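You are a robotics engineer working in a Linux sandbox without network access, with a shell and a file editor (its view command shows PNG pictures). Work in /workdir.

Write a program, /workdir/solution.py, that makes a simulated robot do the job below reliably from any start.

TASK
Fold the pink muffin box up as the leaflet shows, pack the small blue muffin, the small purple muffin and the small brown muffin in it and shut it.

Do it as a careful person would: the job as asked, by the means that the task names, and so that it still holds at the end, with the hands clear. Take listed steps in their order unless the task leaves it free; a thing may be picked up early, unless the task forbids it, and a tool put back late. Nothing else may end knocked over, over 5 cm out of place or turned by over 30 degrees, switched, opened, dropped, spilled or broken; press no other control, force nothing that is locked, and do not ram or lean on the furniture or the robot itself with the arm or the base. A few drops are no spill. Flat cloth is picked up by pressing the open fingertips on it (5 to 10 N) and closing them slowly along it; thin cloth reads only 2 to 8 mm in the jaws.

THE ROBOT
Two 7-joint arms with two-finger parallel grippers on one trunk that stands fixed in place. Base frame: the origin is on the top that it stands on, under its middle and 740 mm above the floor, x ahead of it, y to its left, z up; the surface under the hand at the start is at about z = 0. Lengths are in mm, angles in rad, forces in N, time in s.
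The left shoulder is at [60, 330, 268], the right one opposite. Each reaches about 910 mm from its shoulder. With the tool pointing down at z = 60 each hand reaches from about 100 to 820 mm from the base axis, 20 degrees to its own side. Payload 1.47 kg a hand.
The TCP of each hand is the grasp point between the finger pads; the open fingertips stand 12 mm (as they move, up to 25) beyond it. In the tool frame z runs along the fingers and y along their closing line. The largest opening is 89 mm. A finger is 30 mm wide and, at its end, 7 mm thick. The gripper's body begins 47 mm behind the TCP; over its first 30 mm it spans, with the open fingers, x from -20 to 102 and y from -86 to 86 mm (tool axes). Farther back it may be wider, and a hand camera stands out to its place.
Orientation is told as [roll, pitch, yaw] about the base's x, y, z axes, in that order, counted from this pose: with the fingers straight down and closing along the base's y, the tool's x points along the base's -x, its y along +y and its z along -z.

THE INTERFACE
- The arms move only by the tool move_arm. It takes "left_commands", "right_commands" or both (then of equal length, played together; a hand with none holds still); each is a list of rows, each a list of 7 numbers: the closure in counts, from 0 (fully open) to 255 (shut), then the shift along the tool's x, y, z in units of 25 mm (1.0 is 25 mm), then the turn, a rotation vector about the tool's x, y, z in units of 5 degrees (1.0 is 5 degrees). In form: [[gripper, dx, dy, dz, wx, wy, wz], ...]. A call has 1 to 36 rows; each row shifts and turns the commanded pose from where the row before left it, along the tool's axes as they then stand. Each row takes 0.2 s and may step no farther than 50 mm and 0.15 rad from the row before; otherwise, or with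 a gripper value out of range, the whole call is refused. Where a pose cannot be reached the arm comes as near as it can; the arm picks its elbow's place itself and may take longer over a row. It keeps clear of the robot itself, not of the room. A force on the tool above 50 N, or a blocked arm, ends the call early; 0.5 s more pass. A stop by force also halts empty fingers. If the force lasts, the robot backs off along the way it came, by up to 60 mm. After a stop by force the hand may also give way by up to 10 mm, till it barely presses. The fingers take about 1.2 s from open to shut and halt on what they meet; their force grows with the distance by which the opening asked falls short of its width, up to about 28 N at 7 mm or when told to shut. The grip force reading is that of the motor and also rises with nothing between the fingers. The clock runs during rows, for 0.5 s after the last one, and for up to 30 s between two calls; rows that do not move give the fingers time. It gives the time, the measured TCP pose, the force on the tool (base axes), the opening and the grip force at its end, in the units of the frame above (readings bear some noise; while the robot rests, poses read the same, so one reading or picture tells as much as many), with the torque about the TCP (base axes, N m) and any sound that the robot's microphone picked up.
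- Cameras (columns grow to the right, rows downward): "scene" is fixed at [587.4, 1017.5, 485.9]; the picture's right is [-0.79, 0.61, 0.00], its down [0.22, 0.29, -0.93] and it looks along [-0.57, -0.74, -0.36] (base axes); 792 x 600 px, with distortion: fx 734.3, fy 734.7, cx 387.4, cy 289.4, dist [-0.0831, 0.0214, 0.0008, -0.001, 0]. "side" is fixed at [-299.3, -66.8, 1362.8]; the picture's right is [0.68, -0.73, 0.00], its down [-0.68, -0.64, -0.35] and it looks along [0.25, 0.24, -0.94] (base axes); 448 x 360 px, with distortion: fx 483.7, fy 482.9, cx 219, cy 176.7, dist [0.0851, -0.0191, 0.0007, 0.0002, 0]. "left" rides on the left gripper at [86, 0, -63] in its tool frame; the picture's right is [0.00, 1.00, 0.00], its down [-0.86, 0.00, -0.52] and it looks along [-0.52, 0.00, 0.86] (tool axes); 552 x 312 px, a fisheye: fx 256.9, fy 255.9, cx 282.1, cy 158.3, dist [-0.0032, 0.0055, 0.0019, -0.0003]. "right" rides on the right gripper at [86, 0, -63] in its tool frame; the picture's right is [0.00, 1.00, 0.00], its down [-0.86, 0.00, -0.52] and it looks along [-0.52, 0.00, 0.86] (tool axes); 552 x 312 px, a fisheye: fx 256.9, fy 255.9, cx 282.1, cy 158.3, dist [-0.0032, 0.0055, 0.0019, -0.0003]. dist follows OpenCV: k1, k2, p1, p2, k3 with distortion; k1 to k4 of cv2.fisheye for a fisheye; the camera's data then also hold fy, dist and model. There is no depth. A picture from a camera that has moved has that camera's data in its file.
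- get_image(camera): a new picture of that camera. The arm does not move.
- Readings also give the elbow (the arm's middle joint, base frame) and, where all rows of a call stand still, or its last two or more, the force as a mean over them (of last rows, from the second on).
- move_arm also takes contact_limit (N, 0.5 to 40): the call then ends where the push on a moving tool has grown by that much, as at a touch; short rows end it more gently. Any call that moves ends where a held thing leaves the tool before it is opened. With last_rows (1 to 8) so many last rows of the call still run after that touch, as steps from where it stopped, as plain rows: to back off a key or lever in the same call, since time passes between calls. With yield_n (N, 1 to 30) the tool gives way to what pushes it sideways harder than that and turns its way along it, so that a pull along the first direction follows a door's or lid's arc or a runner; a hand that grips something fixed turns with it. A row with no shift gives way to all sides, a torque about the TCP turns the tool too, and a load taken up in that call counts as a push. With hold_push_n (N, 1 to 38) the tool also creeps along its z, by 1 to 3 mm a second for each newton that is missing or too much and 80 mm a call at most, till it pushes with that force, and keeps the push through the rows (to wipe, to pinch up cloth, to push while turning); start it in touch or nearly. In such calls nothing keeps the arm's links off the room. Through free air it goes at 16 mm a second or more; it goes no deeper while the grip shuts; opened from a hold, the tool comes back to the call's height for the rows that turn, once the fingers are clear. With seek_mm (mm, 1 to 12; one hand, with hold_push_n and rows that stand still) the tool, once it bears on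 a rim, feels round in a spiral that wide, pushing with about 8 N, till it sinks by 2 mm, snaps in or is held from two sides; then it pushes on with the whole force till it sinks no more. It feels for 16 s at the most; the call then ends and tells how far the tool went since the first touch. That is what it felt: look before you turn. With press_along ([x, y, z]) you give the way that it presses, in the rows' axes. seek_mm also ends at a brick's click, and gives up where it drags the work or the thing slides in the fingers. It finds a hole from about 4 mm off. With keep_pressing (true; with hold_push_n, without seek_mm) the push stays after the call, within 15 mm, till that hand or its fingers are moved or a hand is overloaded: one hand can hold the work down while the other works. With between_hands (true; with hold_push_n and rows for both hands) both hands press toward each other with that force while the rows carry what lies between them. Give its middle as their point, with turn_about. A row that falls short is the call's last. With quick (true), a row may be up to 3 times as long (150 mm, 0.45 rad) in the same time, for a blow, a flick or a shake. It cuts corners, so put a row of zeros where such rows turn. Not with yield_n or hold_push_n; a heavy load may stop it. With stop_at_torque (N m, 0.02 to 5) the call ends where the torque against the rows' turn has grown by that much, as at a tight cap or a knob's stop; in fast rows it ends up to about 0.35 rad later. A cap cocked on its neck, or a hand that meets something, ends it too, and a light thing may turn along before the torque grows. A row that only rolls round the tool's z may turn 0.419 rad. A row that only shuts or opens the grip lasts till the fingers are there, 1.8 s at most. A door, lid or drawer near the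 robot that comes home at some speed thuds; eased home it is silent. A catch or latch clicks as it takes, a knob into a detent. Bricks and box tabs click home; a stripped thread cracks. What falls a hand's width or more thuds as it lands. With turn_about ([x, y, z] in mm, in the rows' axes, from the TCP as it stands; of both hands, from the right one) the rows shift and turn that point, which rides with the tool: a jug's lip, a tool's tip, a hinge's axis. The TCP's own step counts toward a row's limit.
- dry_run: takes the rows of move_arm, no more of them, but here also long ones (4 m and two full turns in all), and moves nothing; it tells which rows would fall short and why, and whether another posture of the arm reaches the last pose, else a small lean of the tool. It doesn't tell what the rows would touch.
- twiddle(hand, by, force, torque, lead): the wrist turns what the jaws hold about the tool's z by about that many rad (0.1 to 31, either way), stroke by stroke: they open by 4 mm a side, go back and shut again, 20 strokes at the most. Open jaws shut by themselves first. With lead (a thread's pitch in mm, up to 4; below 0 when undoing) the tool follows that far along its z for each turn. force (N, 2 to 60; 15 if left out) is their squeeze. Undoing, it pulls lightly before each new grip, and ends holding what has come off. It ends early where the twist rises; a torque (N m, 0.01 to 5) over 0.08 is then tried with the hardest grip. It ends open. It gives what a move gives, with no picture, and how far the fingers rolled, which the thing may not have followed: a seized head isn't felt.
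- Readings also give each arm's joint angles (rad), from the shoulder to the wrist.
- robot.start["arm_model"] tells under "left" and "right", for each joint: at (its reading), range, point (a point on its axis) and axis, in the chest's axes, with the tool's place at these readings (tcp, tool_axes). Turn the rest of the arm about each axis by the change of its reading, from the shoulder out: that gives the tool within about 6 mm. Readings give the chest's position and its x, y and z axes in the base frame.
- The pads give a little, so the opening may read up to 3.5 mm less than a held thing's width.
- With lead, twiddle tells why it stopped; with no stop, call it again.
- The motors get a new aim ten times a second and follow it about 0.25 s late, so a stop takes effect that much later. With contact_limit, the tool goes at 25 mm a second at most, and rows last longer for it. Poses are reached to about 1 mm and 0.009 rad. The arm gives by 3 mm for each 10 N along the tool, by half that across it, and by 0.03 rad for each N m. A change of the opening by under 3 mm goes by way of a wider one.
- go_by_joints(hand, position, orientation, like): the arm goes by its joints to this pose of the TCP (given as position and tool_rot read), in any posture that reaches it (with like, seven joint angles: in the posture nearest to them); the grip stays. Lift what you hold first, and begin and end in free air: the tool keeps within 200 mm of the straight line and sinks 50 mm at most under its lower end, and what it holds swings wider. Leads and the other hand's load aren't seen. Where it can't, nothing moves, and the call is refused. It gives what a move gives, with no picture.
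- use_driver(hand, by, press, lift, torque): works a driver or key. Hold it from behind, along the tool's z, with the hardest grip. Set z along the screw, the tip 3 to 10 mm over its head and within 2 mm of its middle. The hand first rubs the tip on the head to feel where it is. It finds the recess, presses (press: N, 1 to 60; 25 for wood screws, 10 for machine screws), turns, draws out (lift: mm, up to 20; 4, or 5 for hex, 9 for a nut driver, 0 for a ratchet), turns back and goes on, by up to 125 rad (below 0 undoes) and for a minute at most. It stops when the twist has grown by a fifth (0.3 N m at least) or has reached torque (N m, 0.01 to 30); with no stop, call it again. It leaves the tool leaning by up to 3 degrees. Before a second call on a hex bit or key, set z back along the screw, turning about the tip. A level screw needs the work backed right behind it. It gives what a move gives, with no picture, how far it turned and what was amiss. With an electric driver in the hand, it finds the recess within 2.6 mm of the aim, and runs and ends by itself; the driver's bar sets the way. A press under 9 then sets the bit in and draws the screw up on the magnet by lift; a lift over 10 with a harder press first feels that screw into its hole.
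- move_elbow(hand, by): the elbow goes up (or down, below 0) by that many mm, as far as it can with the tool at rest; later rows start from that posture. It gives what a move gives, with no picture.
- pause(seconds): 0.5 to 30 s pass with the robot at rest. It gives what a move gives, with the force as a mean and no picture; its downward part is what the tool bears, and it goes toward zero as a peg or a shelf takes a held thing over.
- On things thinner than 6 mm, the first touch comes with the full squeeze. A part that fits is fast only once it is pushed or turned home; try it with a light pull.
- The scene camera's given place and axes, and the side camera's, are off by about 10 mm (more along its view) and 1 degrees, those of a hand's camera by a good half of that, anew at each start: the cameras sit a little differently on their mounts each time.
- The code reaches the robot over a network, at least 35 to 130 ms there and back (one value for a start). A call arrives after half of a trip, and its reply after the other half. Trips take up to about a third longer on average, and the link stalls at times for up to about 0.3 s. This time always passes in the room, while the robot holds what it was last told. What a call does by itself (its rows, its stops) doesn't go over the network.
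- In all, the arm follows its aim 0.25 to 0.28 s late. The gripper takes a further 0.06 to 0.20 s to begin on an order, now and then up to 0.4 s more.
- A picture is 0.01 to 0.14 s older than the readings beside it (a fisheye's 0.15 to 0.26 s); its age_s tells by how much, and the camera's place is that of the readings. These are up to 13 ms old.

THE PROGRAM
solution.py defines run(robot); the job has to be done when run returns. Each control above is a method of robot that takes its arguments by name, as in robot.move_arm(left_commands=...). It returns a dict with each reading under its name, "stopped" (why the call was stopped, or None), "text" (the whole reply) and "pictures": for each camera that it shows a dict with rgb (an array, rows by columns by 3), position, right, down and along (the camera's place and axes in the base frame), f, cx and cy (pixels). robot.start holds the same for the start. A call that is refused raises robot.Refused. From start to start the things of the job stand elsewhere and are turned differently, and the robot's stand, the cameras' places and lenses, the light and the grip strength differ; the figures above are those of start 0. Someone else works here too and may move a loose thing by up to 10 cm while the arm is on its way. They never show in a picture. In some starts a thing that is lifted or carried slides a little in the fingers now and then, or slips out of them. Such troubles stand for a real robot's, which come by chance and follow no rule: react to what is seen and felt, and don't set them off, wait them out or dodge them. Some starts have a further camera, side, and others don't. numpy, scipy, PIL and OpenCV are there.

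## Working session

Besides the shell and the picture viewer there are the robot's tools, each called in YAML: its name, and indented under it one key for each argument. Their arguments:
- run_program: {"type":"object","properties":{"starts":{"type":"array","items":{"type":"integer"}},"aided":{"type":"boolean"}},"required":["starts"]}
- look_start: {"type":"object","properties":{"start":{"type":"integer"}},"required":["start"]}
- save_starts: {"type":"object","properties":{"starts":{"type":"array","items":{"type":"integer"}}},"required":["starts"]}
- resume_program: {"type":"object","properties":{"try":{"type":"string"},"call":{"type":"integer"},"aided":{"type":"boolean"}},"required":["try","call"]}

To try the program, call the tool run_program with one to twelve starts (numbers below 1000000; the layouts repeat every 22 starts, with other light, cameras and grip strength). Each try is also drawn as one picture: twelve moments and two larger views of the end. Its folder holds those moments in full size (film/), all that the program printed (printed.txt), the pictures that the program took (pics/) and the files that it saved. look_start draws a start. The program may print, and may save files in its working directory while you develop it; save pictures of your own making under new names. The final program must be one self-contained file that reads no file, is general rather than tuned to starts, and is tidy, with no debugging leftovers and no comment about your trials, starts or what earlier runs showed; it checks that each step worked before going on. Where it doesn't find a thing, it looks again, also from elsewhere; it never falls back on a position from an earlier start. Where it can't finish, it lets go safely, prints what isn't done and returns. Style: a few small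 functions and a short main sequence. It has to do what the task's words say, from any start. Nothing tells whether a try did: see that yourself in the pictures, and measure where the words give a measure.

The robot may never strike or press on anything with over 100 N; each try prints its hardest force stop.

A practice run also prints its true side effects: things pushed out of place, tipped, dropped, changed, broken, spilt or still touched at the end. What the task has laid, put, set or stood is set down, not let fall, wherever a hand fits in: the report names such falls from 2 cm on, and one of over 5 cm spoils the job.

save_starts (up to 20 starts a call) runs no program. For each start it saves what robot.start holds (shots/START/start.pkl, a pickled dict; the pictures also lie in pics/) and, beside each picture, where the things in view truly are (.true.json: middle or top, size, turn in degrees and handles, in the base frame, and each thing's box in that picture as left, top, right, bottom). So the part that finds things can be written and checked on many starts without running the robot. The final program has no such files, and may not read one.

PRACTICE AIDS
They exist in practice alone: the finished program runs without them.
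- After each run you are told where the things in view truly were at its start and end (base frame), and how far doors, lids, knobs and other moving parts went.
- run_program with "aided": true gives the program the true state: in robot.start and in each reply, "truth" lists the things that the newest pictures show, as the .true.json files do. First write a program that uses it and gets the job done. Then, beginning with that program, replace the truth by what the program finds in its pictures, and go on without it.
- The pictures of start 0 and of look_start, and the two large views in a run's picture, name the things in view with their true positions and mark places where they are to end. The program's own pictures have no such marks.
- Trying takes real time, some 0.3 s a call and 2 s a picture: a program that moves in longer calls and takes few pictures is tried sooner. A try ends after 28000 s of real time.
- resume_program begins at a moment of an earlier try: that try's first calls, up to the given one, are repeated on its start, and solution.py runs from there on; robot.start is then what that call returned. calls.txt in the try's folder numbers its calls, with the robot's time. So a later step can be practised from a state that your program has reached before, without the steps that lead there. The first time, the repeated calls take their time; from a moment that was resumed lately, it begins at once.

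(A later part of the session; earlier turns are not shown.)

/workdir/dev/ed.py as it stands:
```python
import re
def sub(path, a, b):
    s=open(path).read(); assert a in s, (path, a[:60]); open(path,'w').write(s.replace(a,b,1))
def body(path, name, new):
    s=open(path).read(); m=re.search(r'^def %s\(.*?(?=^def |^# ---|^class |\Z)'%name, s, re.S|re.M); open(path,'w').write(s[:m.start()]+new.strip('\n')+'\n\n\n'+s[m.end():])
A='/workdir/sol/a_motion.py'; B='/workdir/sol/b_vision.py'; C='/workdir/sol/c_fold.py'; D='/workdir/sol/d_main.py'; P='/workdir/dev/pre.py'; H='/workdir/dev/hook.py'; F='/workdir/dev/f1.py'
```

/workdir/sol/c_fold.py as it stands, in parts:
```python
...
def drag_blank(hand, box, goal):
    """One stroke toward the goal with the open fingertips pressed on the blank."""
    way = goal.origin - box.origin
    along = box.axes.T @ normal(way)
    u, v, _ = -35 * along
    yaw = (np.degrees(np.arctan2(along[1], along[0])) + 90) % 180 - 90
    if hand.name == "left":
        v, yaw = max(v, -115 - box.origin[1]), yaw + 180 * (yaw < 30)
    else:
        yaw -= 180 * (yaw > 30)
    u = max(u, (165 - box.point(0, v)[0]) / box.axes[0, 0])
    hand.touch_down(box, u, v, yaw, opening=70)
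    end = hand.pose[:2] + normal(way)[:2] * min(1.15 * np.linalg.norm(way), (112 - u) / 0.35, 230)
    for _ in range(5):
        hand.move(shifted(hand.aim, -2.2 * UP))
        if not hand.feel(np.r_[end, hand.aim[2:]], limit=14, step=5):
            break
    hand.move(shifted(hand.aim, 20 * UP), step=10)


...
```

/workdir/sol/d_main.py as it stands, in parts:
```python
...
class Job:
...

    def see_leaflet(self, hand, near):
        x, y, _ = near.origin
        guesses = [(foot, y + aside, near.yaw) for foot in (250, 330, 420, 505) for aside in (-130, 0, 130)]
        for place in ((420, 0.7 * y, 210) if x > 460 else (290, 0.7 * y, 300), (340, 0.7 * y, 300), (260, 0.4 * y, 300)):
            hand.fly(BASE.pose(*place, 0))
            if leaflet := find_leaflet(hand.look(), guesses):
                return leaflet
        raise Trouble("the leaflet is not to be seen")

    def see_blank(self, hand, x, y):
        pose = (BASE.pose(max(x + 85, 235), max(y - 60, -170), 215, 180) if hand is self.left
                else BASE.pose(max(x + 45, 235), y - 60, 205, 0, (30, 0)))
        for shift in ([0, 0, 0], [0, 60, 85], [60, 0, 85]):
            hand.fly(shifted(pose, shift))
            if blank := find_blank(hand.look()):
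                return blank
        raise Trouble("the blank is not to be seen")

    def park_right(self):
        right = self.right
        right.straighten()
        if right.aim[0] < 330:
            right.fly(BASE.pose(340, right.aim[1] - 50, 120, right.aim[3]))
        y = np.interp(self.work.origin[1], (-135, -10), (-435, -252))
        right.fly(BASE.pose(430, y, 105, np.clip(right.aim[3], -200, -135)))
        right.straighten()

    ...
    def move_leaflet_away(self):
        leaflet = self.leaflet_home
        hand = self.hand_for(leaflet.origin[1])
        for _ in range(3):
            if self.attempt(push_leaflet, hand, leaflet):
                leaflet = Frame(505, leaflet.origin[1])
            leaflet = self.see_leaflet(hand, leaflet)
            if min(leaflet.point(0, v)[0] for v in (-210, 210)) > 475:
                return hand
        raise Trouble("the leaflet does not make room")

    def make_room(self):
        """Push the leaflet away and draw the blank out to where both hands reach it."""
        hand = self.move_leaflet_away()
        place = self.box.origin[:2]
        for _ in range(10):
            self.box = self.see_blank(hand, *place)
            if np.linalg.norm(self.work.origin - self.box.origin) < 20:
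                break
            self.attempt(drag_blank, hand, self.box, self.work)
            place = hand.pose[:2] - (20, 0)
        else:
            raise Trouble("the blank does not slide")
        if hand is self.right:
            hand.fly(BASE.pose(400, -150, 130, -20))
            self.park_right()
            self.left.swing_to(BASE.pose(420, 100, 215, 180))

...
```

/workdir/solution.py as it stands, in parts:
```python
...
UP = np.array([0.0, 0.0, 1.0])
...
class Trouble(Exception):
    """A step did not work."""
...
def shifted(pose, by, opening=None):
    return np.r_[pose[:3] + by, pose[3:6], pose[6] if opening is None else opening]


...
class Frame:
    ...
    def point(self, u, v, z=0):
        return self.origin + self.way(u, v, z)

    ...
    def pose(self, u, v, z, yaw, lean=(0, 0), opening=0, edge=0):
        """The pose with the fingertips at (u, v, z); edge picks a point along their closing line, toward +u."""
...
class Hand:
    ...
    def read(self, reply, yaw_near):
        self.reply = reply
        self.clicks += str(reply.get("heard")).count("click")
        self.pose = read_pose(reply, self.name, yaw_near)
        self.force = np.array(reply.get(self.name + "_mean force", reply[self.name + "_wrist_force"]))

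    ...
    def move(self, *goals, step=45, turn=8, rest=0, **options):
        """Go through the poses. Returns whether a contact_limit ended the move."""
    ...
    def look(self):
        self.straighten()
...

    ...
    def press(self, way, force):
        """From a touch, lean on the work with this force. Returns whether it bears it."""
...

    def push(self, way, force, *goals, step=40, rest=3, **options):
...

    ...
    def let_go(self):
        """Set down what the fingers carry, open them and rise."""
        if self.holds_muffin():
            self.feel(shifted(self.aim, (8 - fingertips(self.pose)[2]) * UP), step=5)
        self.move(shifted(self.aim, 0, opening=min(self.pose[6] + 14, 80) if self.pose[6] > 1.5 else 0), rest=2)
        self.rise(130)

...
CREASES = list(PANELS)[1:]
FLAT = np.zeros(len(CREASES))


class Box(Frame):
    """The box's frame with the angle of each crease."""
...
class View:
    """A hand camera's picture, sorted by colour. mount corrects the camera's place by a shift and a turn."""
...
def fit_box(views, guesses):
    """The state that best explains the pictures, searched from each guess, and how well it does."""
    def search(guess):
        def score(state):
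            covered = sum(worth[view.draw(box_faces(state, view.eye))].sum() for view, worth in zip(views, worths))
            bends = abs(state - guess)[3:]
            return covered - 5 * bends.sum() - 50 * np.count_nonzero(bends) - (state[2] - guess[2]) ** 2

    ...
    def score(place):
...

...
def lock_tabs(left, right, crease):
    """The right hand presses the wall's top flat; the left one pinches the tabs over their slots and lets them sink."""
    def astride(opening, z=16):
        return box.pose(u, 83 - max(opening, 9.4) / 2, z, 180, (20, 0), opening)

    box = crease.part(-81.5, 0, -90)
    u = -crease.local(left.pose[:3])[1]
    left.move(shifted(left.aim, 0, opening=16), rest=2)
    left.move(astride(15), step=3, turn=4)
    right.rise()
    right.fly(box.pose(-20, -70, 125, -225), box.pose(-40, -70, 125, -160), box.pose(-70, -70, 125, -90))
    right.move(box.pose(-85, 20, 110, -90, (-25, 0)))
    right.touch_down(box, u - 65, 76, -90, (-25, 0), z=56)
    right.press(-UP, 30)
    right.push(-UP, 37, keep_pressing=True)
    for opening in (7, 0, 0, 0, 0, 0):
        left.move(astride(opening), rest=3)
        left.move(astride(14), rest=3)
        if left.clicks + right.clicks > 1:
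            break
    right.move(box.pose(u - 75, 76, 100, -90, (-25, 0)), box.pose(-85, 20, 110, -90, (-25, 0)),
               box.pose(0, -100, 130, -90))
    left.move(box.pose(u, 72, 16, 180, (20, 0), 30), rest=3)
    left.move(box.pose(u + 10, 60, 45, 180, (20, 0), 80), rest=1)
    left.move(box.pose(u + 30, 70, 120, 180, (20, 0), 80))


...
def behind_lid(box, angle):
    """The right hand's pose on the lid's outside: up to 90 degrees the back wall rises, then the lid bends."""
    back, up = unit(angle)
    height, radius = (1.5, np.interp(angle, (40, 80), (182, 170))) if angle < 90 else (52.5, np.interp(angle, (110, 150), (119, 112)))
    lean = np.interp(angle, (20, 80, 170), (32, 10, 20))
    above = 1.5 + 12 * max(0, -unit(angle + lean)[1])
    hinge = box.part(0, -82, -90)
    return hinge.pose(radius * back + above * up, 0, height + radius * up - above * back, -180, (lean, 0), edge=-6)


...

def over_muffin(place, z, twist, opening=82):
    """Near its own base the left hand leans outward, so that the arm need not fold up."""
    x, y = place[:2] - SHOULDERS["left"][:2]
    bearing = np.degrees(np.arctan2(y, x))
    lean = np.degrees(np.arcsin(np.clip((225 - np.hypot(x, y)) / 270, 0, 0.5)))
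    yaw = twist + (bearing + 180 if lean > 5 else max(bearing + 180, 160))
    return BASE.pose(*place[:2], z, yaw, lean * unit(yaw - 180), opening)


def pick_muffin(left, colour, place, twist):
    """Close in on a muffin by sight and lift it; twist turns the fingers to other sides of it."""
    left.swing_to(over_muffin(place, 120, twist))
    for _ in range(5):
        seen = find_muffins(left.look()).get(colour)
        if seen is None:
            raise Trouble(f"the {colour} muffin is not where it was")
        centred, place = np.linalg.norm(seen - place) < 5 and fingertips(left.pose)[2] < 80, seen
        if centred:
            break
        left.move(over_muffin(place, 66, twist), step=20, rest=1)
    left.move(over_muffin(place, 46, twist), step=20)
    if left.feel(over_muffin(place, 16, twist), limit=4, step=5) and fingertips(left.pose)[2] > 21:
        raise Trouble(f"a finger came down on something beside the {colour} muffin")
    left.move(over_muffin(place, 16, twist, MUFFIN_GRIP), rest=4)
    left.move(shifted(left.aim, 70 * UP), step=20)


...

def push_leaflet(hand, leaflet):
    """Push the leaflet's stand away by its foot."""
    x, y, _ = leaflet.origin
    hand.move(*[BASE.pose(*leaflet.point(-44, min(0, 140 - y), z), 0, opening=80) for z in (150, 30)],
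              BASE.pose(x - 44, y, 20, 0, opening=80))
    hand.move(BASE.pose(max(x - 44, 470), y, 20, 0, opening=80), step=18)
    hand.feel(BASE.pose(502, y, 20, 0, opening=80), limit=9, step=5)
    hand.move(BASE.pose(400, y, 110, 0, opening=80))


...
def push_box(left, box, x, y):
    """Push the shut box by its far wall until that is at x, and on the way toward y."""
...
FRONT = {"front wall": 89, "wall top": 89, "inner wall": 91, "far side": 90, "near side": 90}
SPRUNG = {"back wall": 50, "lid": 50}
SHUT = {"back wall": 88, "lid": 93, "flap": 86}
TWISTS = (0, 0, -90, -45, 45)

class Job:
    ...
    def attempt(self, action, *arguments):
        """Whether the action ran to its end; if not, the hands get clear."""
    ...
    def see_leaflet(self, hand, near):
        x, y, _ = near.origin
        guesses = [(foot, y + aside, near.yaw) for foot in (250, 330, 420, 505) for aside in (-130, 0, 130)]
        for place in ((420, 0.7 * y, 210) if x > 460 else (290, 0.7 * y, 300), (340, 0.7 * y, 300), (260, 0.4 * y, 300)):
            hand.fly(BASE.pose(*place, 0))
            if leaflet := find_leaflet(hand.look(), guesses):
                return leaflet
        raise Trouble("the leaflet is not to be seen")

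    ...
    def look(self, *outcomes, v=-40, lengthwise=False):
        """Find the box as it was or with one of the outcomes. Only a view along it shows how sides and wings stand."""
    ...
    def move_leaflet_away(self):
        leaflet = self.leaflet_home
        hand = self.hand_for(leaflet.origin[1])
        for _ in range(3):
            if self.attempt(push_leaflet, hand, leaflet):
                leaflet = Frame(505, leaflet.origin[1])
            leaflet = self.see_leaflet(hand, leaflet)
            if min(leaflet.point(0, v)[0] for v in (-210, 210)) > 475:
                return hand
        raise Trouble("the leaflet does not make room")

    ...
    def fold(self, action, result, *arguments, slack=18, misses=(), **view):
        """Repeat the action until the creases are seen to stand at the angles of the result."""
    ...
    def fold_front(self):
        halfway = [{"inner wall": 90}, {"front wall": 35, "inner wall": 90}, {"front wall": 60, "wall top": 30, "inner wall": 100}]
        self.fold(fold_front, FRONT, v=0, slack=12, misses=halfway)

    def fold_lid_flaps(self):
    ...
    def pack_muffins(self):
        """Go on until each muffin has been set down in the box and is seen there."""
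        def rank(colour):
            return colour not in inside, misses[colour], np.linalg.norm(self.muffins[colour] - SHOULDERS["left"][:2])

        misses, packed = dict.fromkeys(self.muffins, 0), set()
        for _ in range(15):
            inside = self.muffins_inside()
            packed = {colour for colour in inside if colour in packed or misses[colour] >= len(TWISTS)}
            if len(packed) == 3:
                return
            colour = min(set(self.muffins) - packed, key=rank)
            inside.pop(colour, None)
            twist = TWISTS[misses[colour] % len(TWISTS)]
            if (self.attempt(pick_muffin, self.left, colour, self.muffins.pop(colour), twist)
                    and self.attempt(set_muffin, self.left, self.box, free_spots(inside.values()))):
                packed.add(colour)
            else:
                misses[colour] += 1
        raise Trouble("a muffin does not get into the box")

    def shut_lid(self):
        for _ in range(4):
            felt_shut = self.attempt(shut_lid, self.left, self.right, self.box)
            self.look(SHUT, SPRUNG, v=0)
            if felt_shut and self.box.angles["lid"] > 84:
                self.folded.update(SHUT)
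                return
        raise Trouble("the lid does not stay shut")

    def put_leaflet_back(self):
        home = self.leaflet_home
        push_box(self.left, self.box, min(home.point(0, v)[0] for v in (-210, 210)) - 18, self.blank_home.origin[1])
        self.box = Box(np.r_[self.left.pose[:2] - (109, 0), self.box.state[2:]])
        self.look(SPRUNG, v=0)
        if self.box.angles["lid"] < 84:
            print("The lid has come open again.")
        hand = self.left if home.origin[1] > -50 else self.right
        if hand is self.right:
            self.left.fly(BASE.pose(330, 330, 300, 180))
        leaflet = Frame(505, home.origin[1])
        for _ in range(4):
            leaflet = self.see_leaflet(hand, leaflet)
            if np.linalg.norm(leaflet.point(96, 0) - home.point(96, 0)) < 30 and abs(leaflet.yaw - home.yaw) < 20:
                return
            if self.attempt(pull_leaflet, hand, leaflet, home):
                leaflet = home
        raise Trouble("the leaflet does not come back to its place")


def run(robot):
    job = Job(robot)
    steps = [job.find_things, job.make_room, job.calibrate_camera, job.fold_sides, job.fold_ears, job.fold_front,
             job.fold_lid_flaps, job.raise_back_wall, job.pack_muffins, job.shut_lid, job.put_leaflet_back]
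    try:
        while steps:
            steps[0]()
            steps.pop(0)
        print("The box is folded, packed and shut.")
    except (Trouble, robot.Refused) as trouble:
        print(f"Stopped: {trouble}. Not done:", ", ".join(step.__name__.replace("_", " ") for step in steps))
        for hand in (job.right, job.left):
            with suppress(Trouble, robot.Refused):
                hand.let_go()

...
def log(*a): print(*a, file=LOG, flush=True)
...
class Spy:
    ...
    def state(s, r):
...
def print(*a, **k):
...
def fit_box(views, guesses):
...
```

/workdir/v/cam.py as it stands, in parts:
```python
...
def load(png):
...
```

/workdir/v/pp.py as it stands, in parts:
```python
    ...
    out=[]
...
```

```bash
cd /workdir; cat > /tmp/p.py <<'EOF'
import pickle,cv2,numpy as np,sys
def pics(run):
    f=open('/workdir/runs/%s/pics.pkl'%run,'rb'); out=[]
    while True:
        try: d=pickle.load(f)
        except EOFError: break
        d['pic']['rgb']=cv2.imdecode(d['pic']['rgb'],1); out.append(d)
    return out
if __name__=='__main__':
    ims=[]
    for a in sys.argv[1:]:
        r,n=a.split(':'); ims+=[cv2.resize(d['pic']['rgb'],(552,312))[...,::-1] for d in pics(r) if d['n']==int(n)]
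    if len(ims)%2: ims.append(ims[0]*0)
    cv2.imwrite('/workdir/v/m.png',np.vstack([np.hstack(ims[i:i+2]) for i in range(0,len(ims),2)]))
EOF
cp /tmp/p.py dev/pp.py; python3 dev/pp.py 060_start1012:408 060_start1016:422 060_start1042:427 060_start1014:104; for s in 1012 1013 1015 1017 1042 1046 1050; do grep -A3 "touch_down R.*TOUCH" runs/060_start$s/log.txt | grep lock_tabs | head -2 | cut -c1-130; done; grep -h "SEE!" runs/060_*/log.txt | cut -c1-200
```

```text
#215 lock_tabs R[280.3 62. 57.8] w0 F[ 4 4 13] | IW120 WT51
#216 lock_tabs R[280.2 63.3 55.6] w0 F[ 0 -3 32] | FW89 IW101 WT72
#215 lock_tabs R[282.3 61.6 58.2] w0 F[ 3 3 13] | IW123 WT47
#216 lock_tabs R[282.1 61.9 57.5] w0 F[ 0 -2 26] row 4: LEFT | B(335,-11 y2.0) IW110 WT62
#239 lock_tabs R[282. -59.8 58.1] w0 F[ 7 2 13] | B(335,-133 y3.0) IW122 WT49
#240 lock_tabs R[282. -57.4 57.4] w0 F[ 2 -4 30] row 4: LEFT | B(335,-132 y2.0) IW108 WT64
#224 lock_tabs R[281.8 -57.9 57.9] w0 F[ 6 0 15] | B(333,-132 y1.0) IW122 WT48
#225 lock_tabs R[281.7 -56.4 55.6] w0 F[ 0 -5 35] | B(333,-132 y1.0 t2) BW-2 FW89 IW103 WT71
#234 lock_tabs R[283.5 -59.6 58.7] w0 F[ 7 1 13] | WT42
#235 lock_tabs R[283.6 -59.8 57.7] w0 F[ 0 -6 33] row 4: LEFT | B(334,-132 y1.0) IW110 WT61
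#219 lock_tabs R[282.6 -60.2 58.1] w0 F[ 7 2 13] | B(338,-134 y1.0) IW122 WT48
#220 lock_tabs R[283. -57.5 57.3] w0 F[ 0 -5 29] row 4: LEFT | B(338,-132 y1.0) IW110 WT63
#245 lock_tabs R[283.1 -59.1 58.5] w0 F[ 8 -1 14] | IW125 WT44
#246 lock_tabs R[283.5 -57.7 57.3] w0 F[ 2 -4 31] row 4: LEFT | B(335,-133 y1.0) IW109 WT63
  SEE! [191.6 152.1  -3.2] err [-2.4 -2.9  0.8] q0.99 {'wall top': '-9/-0', 'far wing': '-18/0'}
  SEE! [191.1 152.9  -3.2] err [-2.9 -2.1  0.8] q1.00 {'wall top': '-9/-0', 'far side': '-9/-0', 'far wing': '-9/0'}
  SEE! [291.8  49.   -4.6] err [-2.2 -2.   0.4] q1.00 {'wall top': '-9/0', 'far side': '-9/0', 'far wing': '-9/0', 'near front ear': '-7/0'}
  SEE! [327.2   8.   -6. ] err [-1.8 -1.   1. ] q1.00 {'wall top': '-9/0', 'far side': '-9/0', 'far wing': '-9/0', 'near front ear': '-7/0'}
  SEE! [327.7   3.8  -6.4] err [-1.3 -5.2  0.6] q1.00 
  SEE! [334.  -10.   -0.4] err [ 0.  -1.  -0.4] q0.99 {'far side': '144/82', 'far front ear': '-36/-13', 'far back ear': '-37/-13'}
  SEE! [125.3 149.3 -13.9] err [-0.7 -4.7  0.1] q1.00 
  SEE! [273.3  59.2 -23.5] err [-1.7 -5.8  0.5] q1.00 
  SEE! [334.2  -0.1 -25.9] err [ 0.2 -4.1  0.1] q1.00 
  SEE! [339.4  10.7 -25.7] err [5.4 6.7 0.3] q0.98 {'flap': '7/0', 'far wing': '9/0', 'near side': '10/0'}
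  SEE! [335.3 -10.9   0.6] err [1.3 0.1 0.6] q0.98 {'far side': '94/88'}
  SEE! [332.1 241.8   0.3] err [0.1 1.8 0.3] q0.93 {'back wall': '41/47', 'near wing': '71/94'}
  SEE! [132.7 153.7 -12.7] err [ 7.7  0.7 -0.7] q0.96 {'wall top': '10/-0'}
  SEE! [132.7 151.4 -12.8] err [ 7.7 -1.6 -0.8] q0.97 {'wall top': '20/-0', 'far front ear': '11/-0', 'near side': '11/-0'}
  SEE! [248.1  83.  -20.6] err [ 8.1 -0.  -0.6] q0.97 {'wall top': '11/-0', 'far front ear': '11/0', 'near side': '11/0'}
  SEE! [326.6  10.5 -24.5] err [6.6 0.5 0.5] q0.95 {'wall top': '20/-0', 'far side': '20/0', 'near side': '6/0'}
  SEE! [331.7   1.  -25. ] err [7.7 1.  0. ] q0.97 {'wall top': '20/-0', 'far side': '21/0', 'near side': '12/0'}
  SEE! [334.4  -3.5 -25.3] err [10.4 -3.5 -0.3] q1.00 
  SEE! [324.3   0.9 -25.1] err [ 1.3 -1.1 -0.1] q0.94 {'far side': '-48/82', 'far front ear': '11/-12', 'far back ear': '1/-12'}
  SEE! [323.5   1.9 -25.1] err [ 1.5 -1.1 -0.1] q0.93 {'far side': '-48/81', 'far front ear': '11/-12', 'far back ear': '1/-12'}
  SEE! [322.9   2.2 -25. ] err [ 0.9 -0.8 -0. ] q0.95 {'far side': '-48/81', 'far front ear': '11/-12', 'far back ear': '2/-12'}
  SEE! [322.7   3.5 -25. ] err [ 0.7 -1.5 -0. ] q0.89 {'far side': '-49/81', 'far front ear': '2/-12', 'far back ear': '2/-12'}
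  SEE! [  74.4 -153.3   -5.7] err [ 0.4 -4.3  0.3] q0.97 {'front wall': '9/-0'}
  SEE! [  73.5 -148.    -5.9] err [-0.5  1.   0.1] q0.94 {'wall top': '-10/-0'}
  SEE! [ 118.2 -146.2   -8.1] err [ 0.2  0.8 -0.1] q0.94 {'wall top': '-10/-0'}
  SEE! [ 236.3 -143.3  -14.7] err [ 0.3 -3.3  0.3] q0.94 {'flap': '-9/0'}
  SEE! [ 308.4 -139.2  -18.8] err [-2.6 -0.2  0.2] q0.98 {'inner wall': '-9/-0', 'flap': '-6/0', 'near side': '-7/0'}
  SEE! [ 328.3 -139.3  -20.2] err [-1.7 -2.3 -0.2] q0.95 {'flap': '-8/0', 'far side': '-18/0', 'near wing': '-8/0'}
  SEE! [ 326.9 -136.6  -20. ] err [-3.1  0.4  0. ] q0.92 {'flap': '-17/0', 'near side': '-7/0', 'near wing': '-11/0'}
  SEE! [376.4  36.1   1.2] err [0.4 3.1 0.2] q0.92 {'back wall': '40/47', 'lid': '42/35', 'near wing': '71/91'}
  SEE! [146.8 -33.5  -2.4] err [-0.2  0.5 -0.4] q0.96 {'lid': '84/94'}
  SEE! [160.  121.7  12.8] err [-2.   3.7  0.8] q0.97 {'wall top': '-10/0', 'flap': '-9/0', 'near side': '-15/-0', 'near wing': '-18/0'}
  SEE! [164.8 122.8  12.7] err [2.8 4.8 0.7] q0.85 {'flap': '-16/0', 'far side': '-18/-0', 'far wing': '-22/0'}
  SEE! [251.2  63.6   7.8] err [1.2 3.6 0.8] q0.89 {'wall top': '-10/-0', 'flap': '-9/0', 'far side': '-16/0', 'far wing': '-19/0'}
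  SEE! [308.7  26.3   6.6] err [0.7 7.3 0.6] q0.88 {'wall top': '-10/0', 'flap': '-9/0', 'far side': '-11/0', 'far wing': '-18/0', 'near front ear': '-9/0'}
  SEE! [331.1  -4.2   6.1] err [1.1 2.8 1.1] q0.89 {'flap': '-18/0', 'far side': '-10/0', 'far back ear': '-8/0', 'far wing': '-20/0', 'near back ear': '-10/0'}
  SEE! [327.6 -11.2   6. ] err [-2.4 -4.2  1. ] q0.96 {'inner wall': '-18/0', 'far front ear': '-10/0', 'near side': '-9/0', 'near wing': '-7/0'}
  SEE! [334.2  -8.7  -0.4] err [-0.8 -0.7 -0.4] q0.95 {'far side': '94/89'}
  SEE! [ 127.2 -155.8   -2.2] err [-5.8  6.2 -0.2] q0.99 {'inner wall': '-10/0', 'flap': '-9/0'}
  SEE! [ 130.9 -153.4   -2.1] err [-2.1  8.6 -0.1] q0.99 
  SEE! [ 219.5 -146.4   -9.6] err [-2.5  8.6 -0.6] q1.00 
  SEE! [ 290.9 -147.7  -14.4] err [-1.1  6.3 -0.4] q1.00 
  SEE! [ 323.8 -142.1  -16.9] err [-0.2  5.9 -0.9] q0.98 {'far side': '-17/0'}
  SEE! [ 324.4 -140.2  -16.9] err [ 0.4  7.8 -0.9] q1.00 
  SEE! [ 335.4 -133.9   -0.5] err [ 1.4 -0.9 -0.5] q0.98 {'far side': '135/82', 'far front ear': '-36/-16', 'far back ear': '-36/-16'}
  SEE! [145.5 132.4  16.2] err [-6.5 -4.6  0.2] q0.94 {'flap': '-9/0', 'near side': '-17/0', 'near wing': '-18/0'}
  SEE! [152.3 136.6  15.5] err [ 0.3 -0.4 -0.5] q0.89 {'wall top': '-10/-0', 'flap': '-9/0', 'far side': '-20/-0', 'far front ear': '-8/-0', 'far wing': '-20/0', 'near front ear': '-10/0', 'near wing'
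  SEE! [265.4  49.3   9.6] err [-8.6 -2.7  0.6] q0.89 {'wall top': '-10/0', 'flap': '-10/0', 'far front ear': '-11/0', 'near side': '-16/0', 'near wing': '-18/0'}
  SEE! [309.7  26.1   8.5] err [-1.3  0.1  0.5] q0.87 {'wall top': '-19/0', 'flap': '-9/0', 'far side': '-18/0', 'far wing': '-19/0', 'near front ear': '-17/0', 'near wing': '-9/0'}
  SEE! [335.5  -3.2   8.6] err [-1.5  0.8  0.6] q0.86 {'wall top': '-19/0', 'flap': '-9/0', 'far side': '-19/0', 'far wing': '-20/0', 'near front ear': '-17/0'}
  SEE! [345.7  -8.5   7.9] err [ 8.7 -4.5 -0.1] q1.00 {'far side': '7/0'}
  SEE! [332.5 238.   -0.3] err [ 1.5  2.  -0.3] q0.95 {'back wall': '40/47', 'near wing': '71/92'}
  SEE! [ 154.1 -188.3   -0.4] err [-6.9  5.7 -0.4] q1.00 
  SEE! [ 169.5 -190.4   -0.4] err [ 8.5  3.6 -0.4] q0.98 {'flap': '-6/0', 'far side': '-18/-0'}
  SEE! [ 291.3 -148.3  -10. ] err [ 9.3  3.7 -0. ] q1.00 
  SEE! [ 322.5 -142.2  -11.9] err [9.5 2.8 0.1] q0.98 {'flap': '-6/0', 'far side': '-18/0'}
  SEE! [ 322.4 -142.9  -11.8] err [9.4 2.1 0.2] q0.98 {'flap': '-8/0', 'near wing': '-8/0'}
  SEE! [ 338.4 -142.7    2.1] err [ 0.4 -0.7  0.1] q1.00 {'wall top': '10/33', 'inner wall': '101/85'}
  SEE! [ 127.5 -175.9    0.5] err [-2.5 -1.9 -0.5] q0.98 {'flap': '-8/0'}
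  SEE! [ 129.5 -162.3    0.3] err [-0.5 11.7 -0.7] q0.99 {'flap': '-7/0'}
  SEE! [ 202.3 -155.4   -5. ] err [-0.7 11.6 -1. ] q1.00 
  SEE! [ 276.3 -152.8  -10.5] err [ 1.3 11.2 -0.5] q0.96 {'flap': '-8/0', 'far side': '-18/0', 'near wing': '-9/0'}
  SEE! [ 311.7 -143.7  -13.6] err [-0.3 12.3 -0.6] q0.99 {'flap': '-8/0', 'near wing': '-8/0'}
  SEE! [ 325.9 -141.1  -14.8] err [ 0.9 11.9 -0.8] q0.96 {'flap': '-8/0', 'far side': '-18/0', 'near wing': '-8/0'}
  SEE! [ 327.9 -141.   -14.7] err [ 2.9 12.  -0.7] q1.00 {'flap': '-8/0', 'far side': '-10/0', 'near side': '-6/0', 'near wing': '-9/0'}
  SEE! [ 170.7 -155.4  -11.6] err [ 0.7  3.6 -0.6] q0.98 {'flap': '-9/0', 'near side': '-8/0'}
  SEE! [ 169.4 -154.   -11.6] err [-0.6  5.  -0.6] q0.90 {'flap': '-18/0', 'far wing': '-21/0', 'near side': '-10/-0'}
  SEE! [ 236.2 -148.7  -16.4] err [ 0.2  7.3 -0.4] q0.96 {'wall top': '-10/0', 'flap': '-8/0', 'far wing': '-11/0', 'near side': '-9/0'}
  SEE! [ 292.6 -142.4  -19.5] err [ 0.6 10.6 -0.5] q0.88 {'wall top': '-19/0', 'flap': '-7/0', 'far side': '-18/0', 'far front ear': '-9/0', 'near side': '-10/0'}
  SEE! [ 322.4 -144.1  -21.7] err [0.4 4.9 0.3] q0.95 {'wall top': '-9/0', 'flap': '-8/0', 'far wing': '-19/0', 'near side': '-9/0'}
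  SEE! [ 325.5 -140.3  -21.4] err [3.5 8.7 0.6] q0.82 {'wall top': '-10/0', 'flap': '-18/0', 'near side': '-11/0', 'near wing': '-12/0'}
  SEE! [ 144.4 -155.1   -2.5] err [0.4 1.9 0.5] q0.98 {'flap': '-9/0', 'near side': '-8/0'}
  SEE! [ 142.9 -157.7   -3.3] err [-1.1 -0.7 -0.3] q0.98 {'wall top': '-9/-0', 'near side': '-7/-0'}
  SEE! [ 230.3 -148.6  -10.3] err [-0.7 -0.6 -0.3] q0.99 {'wall top': '-9/0', 'near side': '-8/0'}
  SEE! [ 310.4 -144.1  -14.6] err [-1.6 -1.1 -0.6] q0.99 {'flap': '-8/0', 'near side': '-7/0', 'near wing': '-9/0'}
  SEE! [ 323.2 -141.8  -15.6] err [-0.8 -2.8 -0.6] q0.98 {'flap': '-6/0', 'far side': '-19/0'}
  SEE! [ 323.7 -140.1  -15.9] err [-0.3 -1.1 -0.9] q0.96 {'wall top': '-9/0', 'far side': '6/0', 'near side': '-7/0', 'near wing': '-7/0'}
  SEE! [ 339.2 -113.9    3.6] err [-1.8  1.1 -0.4] q1.00 {'front wall': '57/52', 'wall top': '11/31', 'inner wall': '101/85'}
  SEE! [405.5  25.8   1. ] err [-1.5  3.8 -0. ] q0.96 {'back wall': '40/47', 'lid': '41/35', 'near wing': '70/91'}
  SEE! [ 117.5 -167.7  -14.9] err [-4.5  2.3 -0.9] q1.00 
  SEE! [ 312.3 -144.9  -29.2] err [-2.7 -3.9 -1.2] q0.98 {'far side': '8/0'}
  SEE! [ 326.8 -136.4  -29.7] err [-2.2 -0.4 -0.7] q1.00 {'near side': '-5/0'}
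  SEE! [400.7 -18.3   1.2] err [-2.3 -0.3  0.2] q1.00 {'flap': '63/71'}
```

View /workdir/v/m.png

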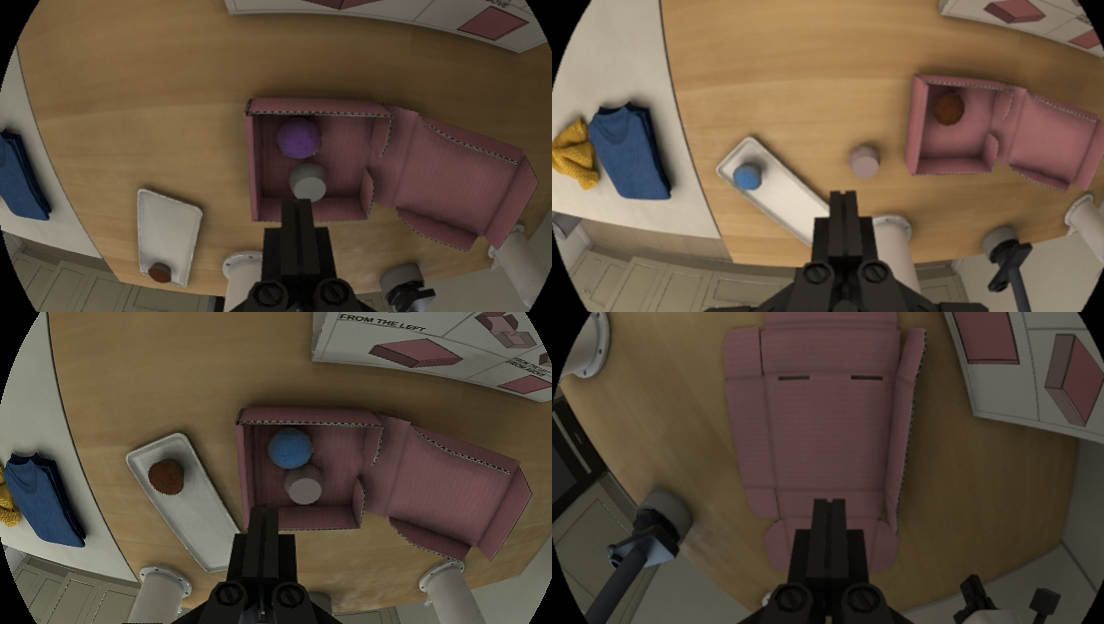

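```bash
cd /workdir; cat > /tmp/e.py <<'EOF'
import sys; sys.path.insert(0,'/workdir/dev')
from ed import *
sub(B,'''FLAT = np.zeros(len(CREASES))
''','''FLAT = np.zeros(len(CREASES))
LOWEST = np.array([-90 if "ear" in crease.split() else -22 for crease in CREASES])
''')
sub(B,'''        def score(state):
            covered =''','''        def score(state):
            if any(state[3:] < LOWEST):
                return -np.inf
            covered =''')
sub(A,'''        self.move(shifted(self.aim, 0, opening=min(self.pose[6] + 14, 80) if self.pose[6] > 1.5 else 0), rest=2)
''','''        if self.pose[6] > 1.5:
            self.move(shifted(self.aim, 0, opening=min(self.pose[6] + 14, 80)), rest=2)
            self.move(shifted(self.aim, 25 * UP, opening=80), step=5)
''')
sub(C,'''    right.press(-UP, 30)
    right.push(-UP, 37''','''    for force in (30, 32, 34):
        right.press(-UP, force)
    right.push(-UP, 37''')
sub(D,'self.box.angles["lid"] > 84','self.box.angles["lid"] > 75')
sub(D,'self.box.angles["lid"] < 84','self.box.angles["lid"] < 75')
sub(C,'def over_muffin(place, z, twist, opening=82):','def over_muffin(place, z, twist, opening):')
sub(C,'def pick_muffin(left, colour, place, twist):','def pick_muffin(left, colour, place, twist, opening):')
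s=open(C).read()
import re
s=re.sub(r'over_muffin\(place, (\d+), twist\)',r'over_muffin(place, \1, twist, opening)',s); open(C,'w').write(s)
sub(D,'TWISTS = (0, 0, -90, -45, 45)','GRASPS = ((0, 82), (0, 67), (-90, 67), (-45, 67), (45, 67))')
sub(D,'''            twist = TWISTS[misses[colour] % len(TWISTS)]
''','''            twist, opening = GRASPS[misses[colour] % len(GRASPS)]
''')
sub(D,'len(TWISTS)','len(GRASPS)')
sub(D,'self.muffins.pop(colour), twist)','self.muffins.pop(colour), twist, opening)')
EOF
python3 /tmp/e.py; dev/mk final; grep -c "lock_tabs.*passed its limit" runs/05[689]*/log.txt | grep -v ":0"; cat > /tmp/t.py <<'EOF'
import sys,glob,re; sys.path[:0]=['/workdir','/workdir/dev']
import solution as S, numpy as np
from pp import pics
from multiprocessing import Pool
def one(run):
    L=open('/workdir/runs/%s/log.txt'%run).read()
    cal=np.array(re.findall(r'CAL \[(.*?)\]',L)[-1].split(),float); out=[]
    P=[d for d in pics(run) if d['tag']=='fold']
    for d in P[:4]:
        T=d['T']; b=T['B']; a=lambda n:T.get('B '+n,{}).get('now',0)
        if a('left back ear')>40: break
        name='near' if a('right side')>20 else 'far'
        folded=dict.fromkeys(S.CREASES,0)
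        if name=='near': folded.update({'far side':86,'far front ear':-36,'far back ear':-36})
        v=S.View(d['pic'],cal[3:]); row='%s %s true %.0f/%.0f'%(run,name,a('right side' if name=='near' else 'left side'),a(('right' if name=='near' else 'left')+' back ear'))
        for ears in ((-36,),(-25,),(-36,-12)):
            G=[np.r_[b['centre'][0]+3,b['centre'][1]-3,b['yaw']%360-180,list({**folded,**o}.values())] for o in [{}]+[{name+' side':86,name+' front ear':e,name+' back ear':e} for e in ears]]
            st,q=S.fit_box([v],G); A=S.Box(st).angles
            row+=' | %.0f/%.0f/%.0f q%.2f'%(A[name+' side'],A[name+' front ear'],A[name+' back ear'],q)
        out.append(row)
    return out
for o in Pool(6).map(one,sorted(x.split('/')[-1] for x in glob.glob('/workdir/runs/060_*'))): print('\n'.join(o))
EOF
python3 /tmp/t.py
```

```text
060_start1012 far true 82/-13 | 83/-12/-7 q0.98 | 82/-13/-13 q1.00 | 83/-11/-12 q0.98
060_start1012 near true 91/-39 | 90/-38/-38 q0.99 | 90/-37/-40 q0.99 | 90/-38/-38 q0.99
060_start1013 far true 88/-34 | 88/-34/-34 q0.98 | 88/-31/-34 q0.97 | 88/-34/-34 q0.98
060_start1013 near true 90/-37 | 89/-36/-36 q0.98 | 89/-36/-36 q0.98 | 89/-36/-36 q0.98
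060_start1014 far true 82/-12 | 81/-12/-14 q1.00 | 81/-12/-13 q1.00 | 81/-11/-12 q1.00
060_start1014 far true 81/-12 | 81/-12/-14 q1.00 | 81/-12/-13 q1.00 | 81/-11/-12 q1.00
060_start1014 far true 81/-12 | 81/-12/-14 q1.00 | 83/-8/-14 q0.97 | 81/-11/-12 q1.00
060_start1014 far true 81/-12 | 81/-12/-7 q0.99 | 83/-8/-14 q0.97 | 81/-11/-12 q0.99
060_start1015 far true 91/-38 | 90/-38/-37 q0.99 | 90/-37/-36 q0.99 | 90/-38/-37 q0.99
060_start1015 near true 90/-36 | 90/-36/-36 q0.98 | 90/-36/-36 q0.98 | 90/-36/-36 q0.98
060_start1016 far true 88/-35 | 88/-35/-34 q0.99 | 88/-35/-27 q0.96 | 88/-35/-34 q0.99
060_start1016 near true 91/-38 | 90/-38/-37 q0.98 | 90/-37/-37 q0.98 | 90/-38/-37 q0.98
060_start1017 far true 82/-16 | 82/-15/-16 q1.00 | 82/-15/-15 q1.00 | 83/-13/-14 q0.98
060_start1017 near true 91/-36 | 90/-36/-36 q0.99 | 90/-36/-35 q0.99 | 90/-36/-36 q0.99
060_start1018 far true 90/-36 | 89/-35/-35 q0.99 | 89/-35/-35 q0.99 | 89/-35/-35 q0.99
060_start1018 near true 92/-39 | 91/-38/-38 q0.99 | 91/-38/-38 q0.99 | 91/-38/-38 q0.99
060_start1041 far true 92/-39 | 91/-37/-38 q1.00 | 91/-37/-38 q0.99 | 91/-37/-38 q1.00
060_start1041 near true 90/-36 | 89/-35/-35 q0.98 | 90/-31/-36 q0.95 | 89/-35/-35 q0.98
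060_start1042 far true 88/-35 | 88/-35/-34 q0.97 | 88/-35/-26 q0.95 | 88/-35/-34 q0.97
060_start1042 near true 91/-38 | 91/-37/-37 q0.98 | 90/-41/-27 q0.94 | 91/-37/-37 q0.98
060_start1046 far true 89/-35 | 88/-34/-34 q0.99 | 88/-31/-28 q0.95 | 88/-34/-34 q0.99
060_start1046 near true 82/-15 | 82/-15/-14 q0.99 | 82/-15/-14 q0.99 | 82/-14/-13 q0.99
060_start1049 far true 88/-35 | 87/-34/-34 q0.99 | 87/-34/-34 q0.99 | 87/-34/-34 q0.99
060_start1049 near true 92/-40 | 91/-39/-38 q0.98 | 91/-39/-38 q0.98 | 91/-39/-38 q0.98
060_start1050 far true 92/-40 | 91/-38/-38 q0.99 | 91/-38/-37 q0.99 | 91/-38/-38 q0.99
060_start1050 near true 88/-35 | 87/-35/-35 q0.97 | 87/-31/-35 q0.95 | 87/-35/-35 q0.97
```

```bash
cd /workdir; cat > /tmp/e.py <<'EOF'
import sys; sys.path.insert(0,'/workdir/dev')
from ed import *
sub(D,'''    def put_leaflet_back(self):
        home = self.leaflet_home
        push_box(self.left, self.box, min(home.point(0, v)[0] for v in (-210, 210)) - 18, self.blank_home.origin[1])
        self.box = Box(np.r_[self.left.pose[:2] - (109, 0), self.box.state[2:]])
        self.look(SPRUNG, v=0)
        if self.box.angles["lid"] < 75:
            print("The lid has come open again.")
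        hand =''','''    def push_box_back(self):
        """Clear the place where the leaflet stood."""
        x = nearest_x(self.leaflet_home) - 18
        for _ in range(3):
            if self.attempt(push_box, self.left, self.box, x, self.blank_home.origin[1]):
                self.box = Box(np.r_[self.left.pose[:2] - (109, 0), self.box.state[2:]])
            self.look(SPRUNG, v=0)
            if self.box.origin[0] + 76 < x + 15:
                return
        raise Trouble("the box does not slide back")

    def put_leaflet_back(self):
        home = self.leaflet_home
        hand =''')
sub(D,'''        raise Trouble("the leaflet does not come back to its place")
''','''        raise Trouble("the leaflet does not come back to its place")

    def leave_box_shut(self):
        if self.box.angles["lid"] < 75:
            raise Trouble("the lid has come open again")
''')
sub(D,'if min(leaflet.point(0, v)[0] for v in (-210, 210)) > 475:','if nearest_x(leaflet) > 475:')
sub(C,'''def push_leaflet(hand, leaflet):''','''def nearest_x(leaflet):
    return min(leaflet.point(0, v)[0] for v in (-210, 210))


def push_leaflet(hand, leaflet):''')
sub(D,'''    steps = [job.find_things, job.make_room, job.calibrate_camera, job.fold_sides, job.fold_ears, job.fold_front,
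             job.fold_lid_flaps, job.raise_back_wall, job.pack_muffins, job.shut_lid, job.put_leaflet_back]
''','''    steps = [job.find_things, job.make_room, job.calibrate_camera,
             job.fold_sides, job.fold_ears, job.fold_front, job.fold_lid_flaps, job.raise_back_wall,
             job.pack_muffins, job.shut_lid, job.push_box_back, job.put_leaflet_back, job.leave_box_shut]
''')
sub(C,'''    height, radius = (1.5, np.interp(angle, (40, 80), (182, 170))) if angle < 90 else (52.5, np.interp(angle, (110, 150), (119, 112)))
''','''    if angle < 90:
        height, radius = 1.5, np.interp(angle, (40, 80), (182, 170))
    else:
        height, radius = 52.5, np.interp(angle, (110, 150), (119, 112))
''')
sub(D,'''        for place in ((420, 0.7 * y, 210) if x > 460 else (290, 0.7 * y, 300), (340, 0.7 * y, 300), (260, 0.4 * y, 300)):
''','''        first = (420, 0.7 * y, 210) if x > 460 else (290, 0.7 * y, 300)
        for place in (first, (340, 0.7 * y, 300), (260, 0.4 * y, 300)):
''')
sub(D,'''        halfway = [{"inner wall": 90}, {"front wall": 35, "inner wall": 90}, {"front wall": 60, "wall top": 30, "inner wall": 100}]
        self.fold(fold_front, FRONT, v=0, slack=12, misses=halfway)
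''','''        self.fold(fold_front, FRONT, slack=12, misses=FRONT_HALFWAY, v=0)
''')
sub(D,'''SPRUNG =''','''FRONT_HALFWAY = [{"inner wall": 90}, {"front wall": 35, "inner wall": 90},
                 {"front wall": 60, "wall top": 30, "inner wall": 100}]
SPRUNG =''')
EOF
python3 /tmp/e.py; dev/mk final; awk 'length>120{print FILENAME": "FNR": "length}' sol/*.py; grep -h -A4 "push_box L" runs/060_start10{13,15,17,18,49}/log.txt runs/058_start6*/log.txt| grep "push_box.*B(\|SEE" | cut -c1-100 | head -30; python3 - <<'EOF'
import ast,re
s=open('/workdir/solution.py').read(); t=ast.parse(s)
defs=[n.name for n in ast.walk(t) if isinstance(n,(ast.FunctionDef,ast.ClassDef))]+[x.id for n in t.body if isinstance(n,ast.Assign) for x in n.targets if isinstance(x,ast.Name)]
print([d for d in defs if len(re.findall(r'\b%s\b'%d,s))<2])
for f in ast.walk(t):
    if isinstance(f,ast.FunctionDef):
        used={n.id for n in ast.walk(f) if isinstance(n,ast.Name) and isinstance(n.ctx,ast.Load)}
        un=[a.arg for a in f.args.args if a.arg not in used]+[n.id for n in ast.walk(f) if isinstance(n,ast.Name) and isinstance(n.ctx,ast.Store) and n.id not in used and n.id!='_']
        if un: print(f.name,un)
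EOF
```

```text
#487 push_box L[297.7 194.4 25.4] w70 | B(205,204 y0.0) FW90 LBE90 bl(173,228,20) br(235,227,20) pu(
#552 push_box L[241.5 -47.2 26.3] w70 | B(147,-34 y-2.0) LBE90 bl(180,-11,20) br(146,-65,20) pu(119,
#491 push_box L[307.1 -81.9 26.4] w70 | B(213,-66 y-3.0) LBE90 LW93 bl(239,-45,19) br(179,-42,19) pu
#517 push_box L[281.3 185.5 27.8] w70 F[2 0 2] | B(189,193 y0.0) LS92 bl(222,216,20) br(155,216,20) 
#518 push_box L[283.9 186.5 117.9] w70 F[-1 -1 2] | B(189,192 y0.0) br(155,215,20) pu(188,163,20)
#579 push_box L[316. -38. 26.] w70 | B(223,-26 y0.0) IW93 bl(223,-57,20) br(185,5,20) pu(256,-2,20)
#437 push_box L[316. 185.6 24.5] w70 | B(223,194 y0.0) FW90 bl(224,162,20) br(192,217,20) pu(257,218
#450 push_box L[303.4 187.6 25.2] w70 | B(210,200 y-1.0) BW88 FW90 RBE89 bl(212,167,20) br(240,221,2
#439 push_box L[273.5 179.4 25.9] w70 | B(179,187 y0.0) LBE90 bl(178,156,20) br(208,211,20) pu(147,2
#450 push_box L[238. -49.4 24.8] w70 | B(144,-36 y-2.0) RBE91 bl(175,-14,20) br(143,-64,20) pu(111,-
['run']
see_leaflet ['self']
```

```bash
cd /workdir; cat > /tmp/e.py <<'EOF'
import sys,textwrap; sys.path.insert(0,'/workdir/dev')
from ed import *
sub(D,'+ 76 < x + 15','+ 76 < x + 25')
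s=open(D).read()
a=s.index('    def see_leaflet(self'); b=s.index('    def park_right(self)')
fn=textwrap.dedent(s[a:b]).replace('(self, ','(').replace('hand is self.left','hand.name == "left"').replace('\n\ndef see_blank','\n\n\ndef see_blank')
s=s[:a]+s[b:]
s=s.replace('self.see_leaflet','see_leaflet').replace('self.see_blank','see_blank')
open(D,'w').write(s)
sub(C,'def nearest_x(leaflet):',fn.rstrip('\n')+'\n\n\ndef nearest_x(leaflet):')
EOF
python3 /tmp/e.py; dev/mk; sed -n '/making room/,/^def push_leaflet/p' sol/c_fold.py
```

```text
# --------------------------------------------------- making room on the table

def see_leaflet(hand, near):
    x, y, _ = near.origin
    guesses = [(foot, y + aside, near.yaw) for foot in (250, 330, 420, 505) for aside in (-130, 0, 130)]
    first = (420, 0.7 * y, 210) if x > 460 else (290, 0.7 * y, 300)
    for place in (first, (340, 0.7 * y, 300), (260, 0.4 * y, 300)):
        hand.fly(BASE.pose(*place, 0))
        if leaflet := find_leaflet(hand.look(), guesses):
            return leaflet
    raise Trouble("the leaflet is not to be seen")


def see_blank(hand, x, y):
    pose = (BASE.pose(max(x + 85, 235), max(y - 60, -170), 215, 180) if hand.name == "left"
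            else BASE.pose(max(x + 45, 235), y - 60, 205, 0, (30, 0)))
    for shift in ([0, 0, 0], [0, 60, 85], [60, 0, 85]):
        hand.fly(shifted(pose, shift))
        if blank := find_blank(hand.look()):
            return blank
    raise Trouble("the blank is not to be seen")


def nearest_x(leaflet):
    return min(leaflet.point(0, v)[0] for v in (-210, 210))


def push_leaflet(hand, leaflet):
```

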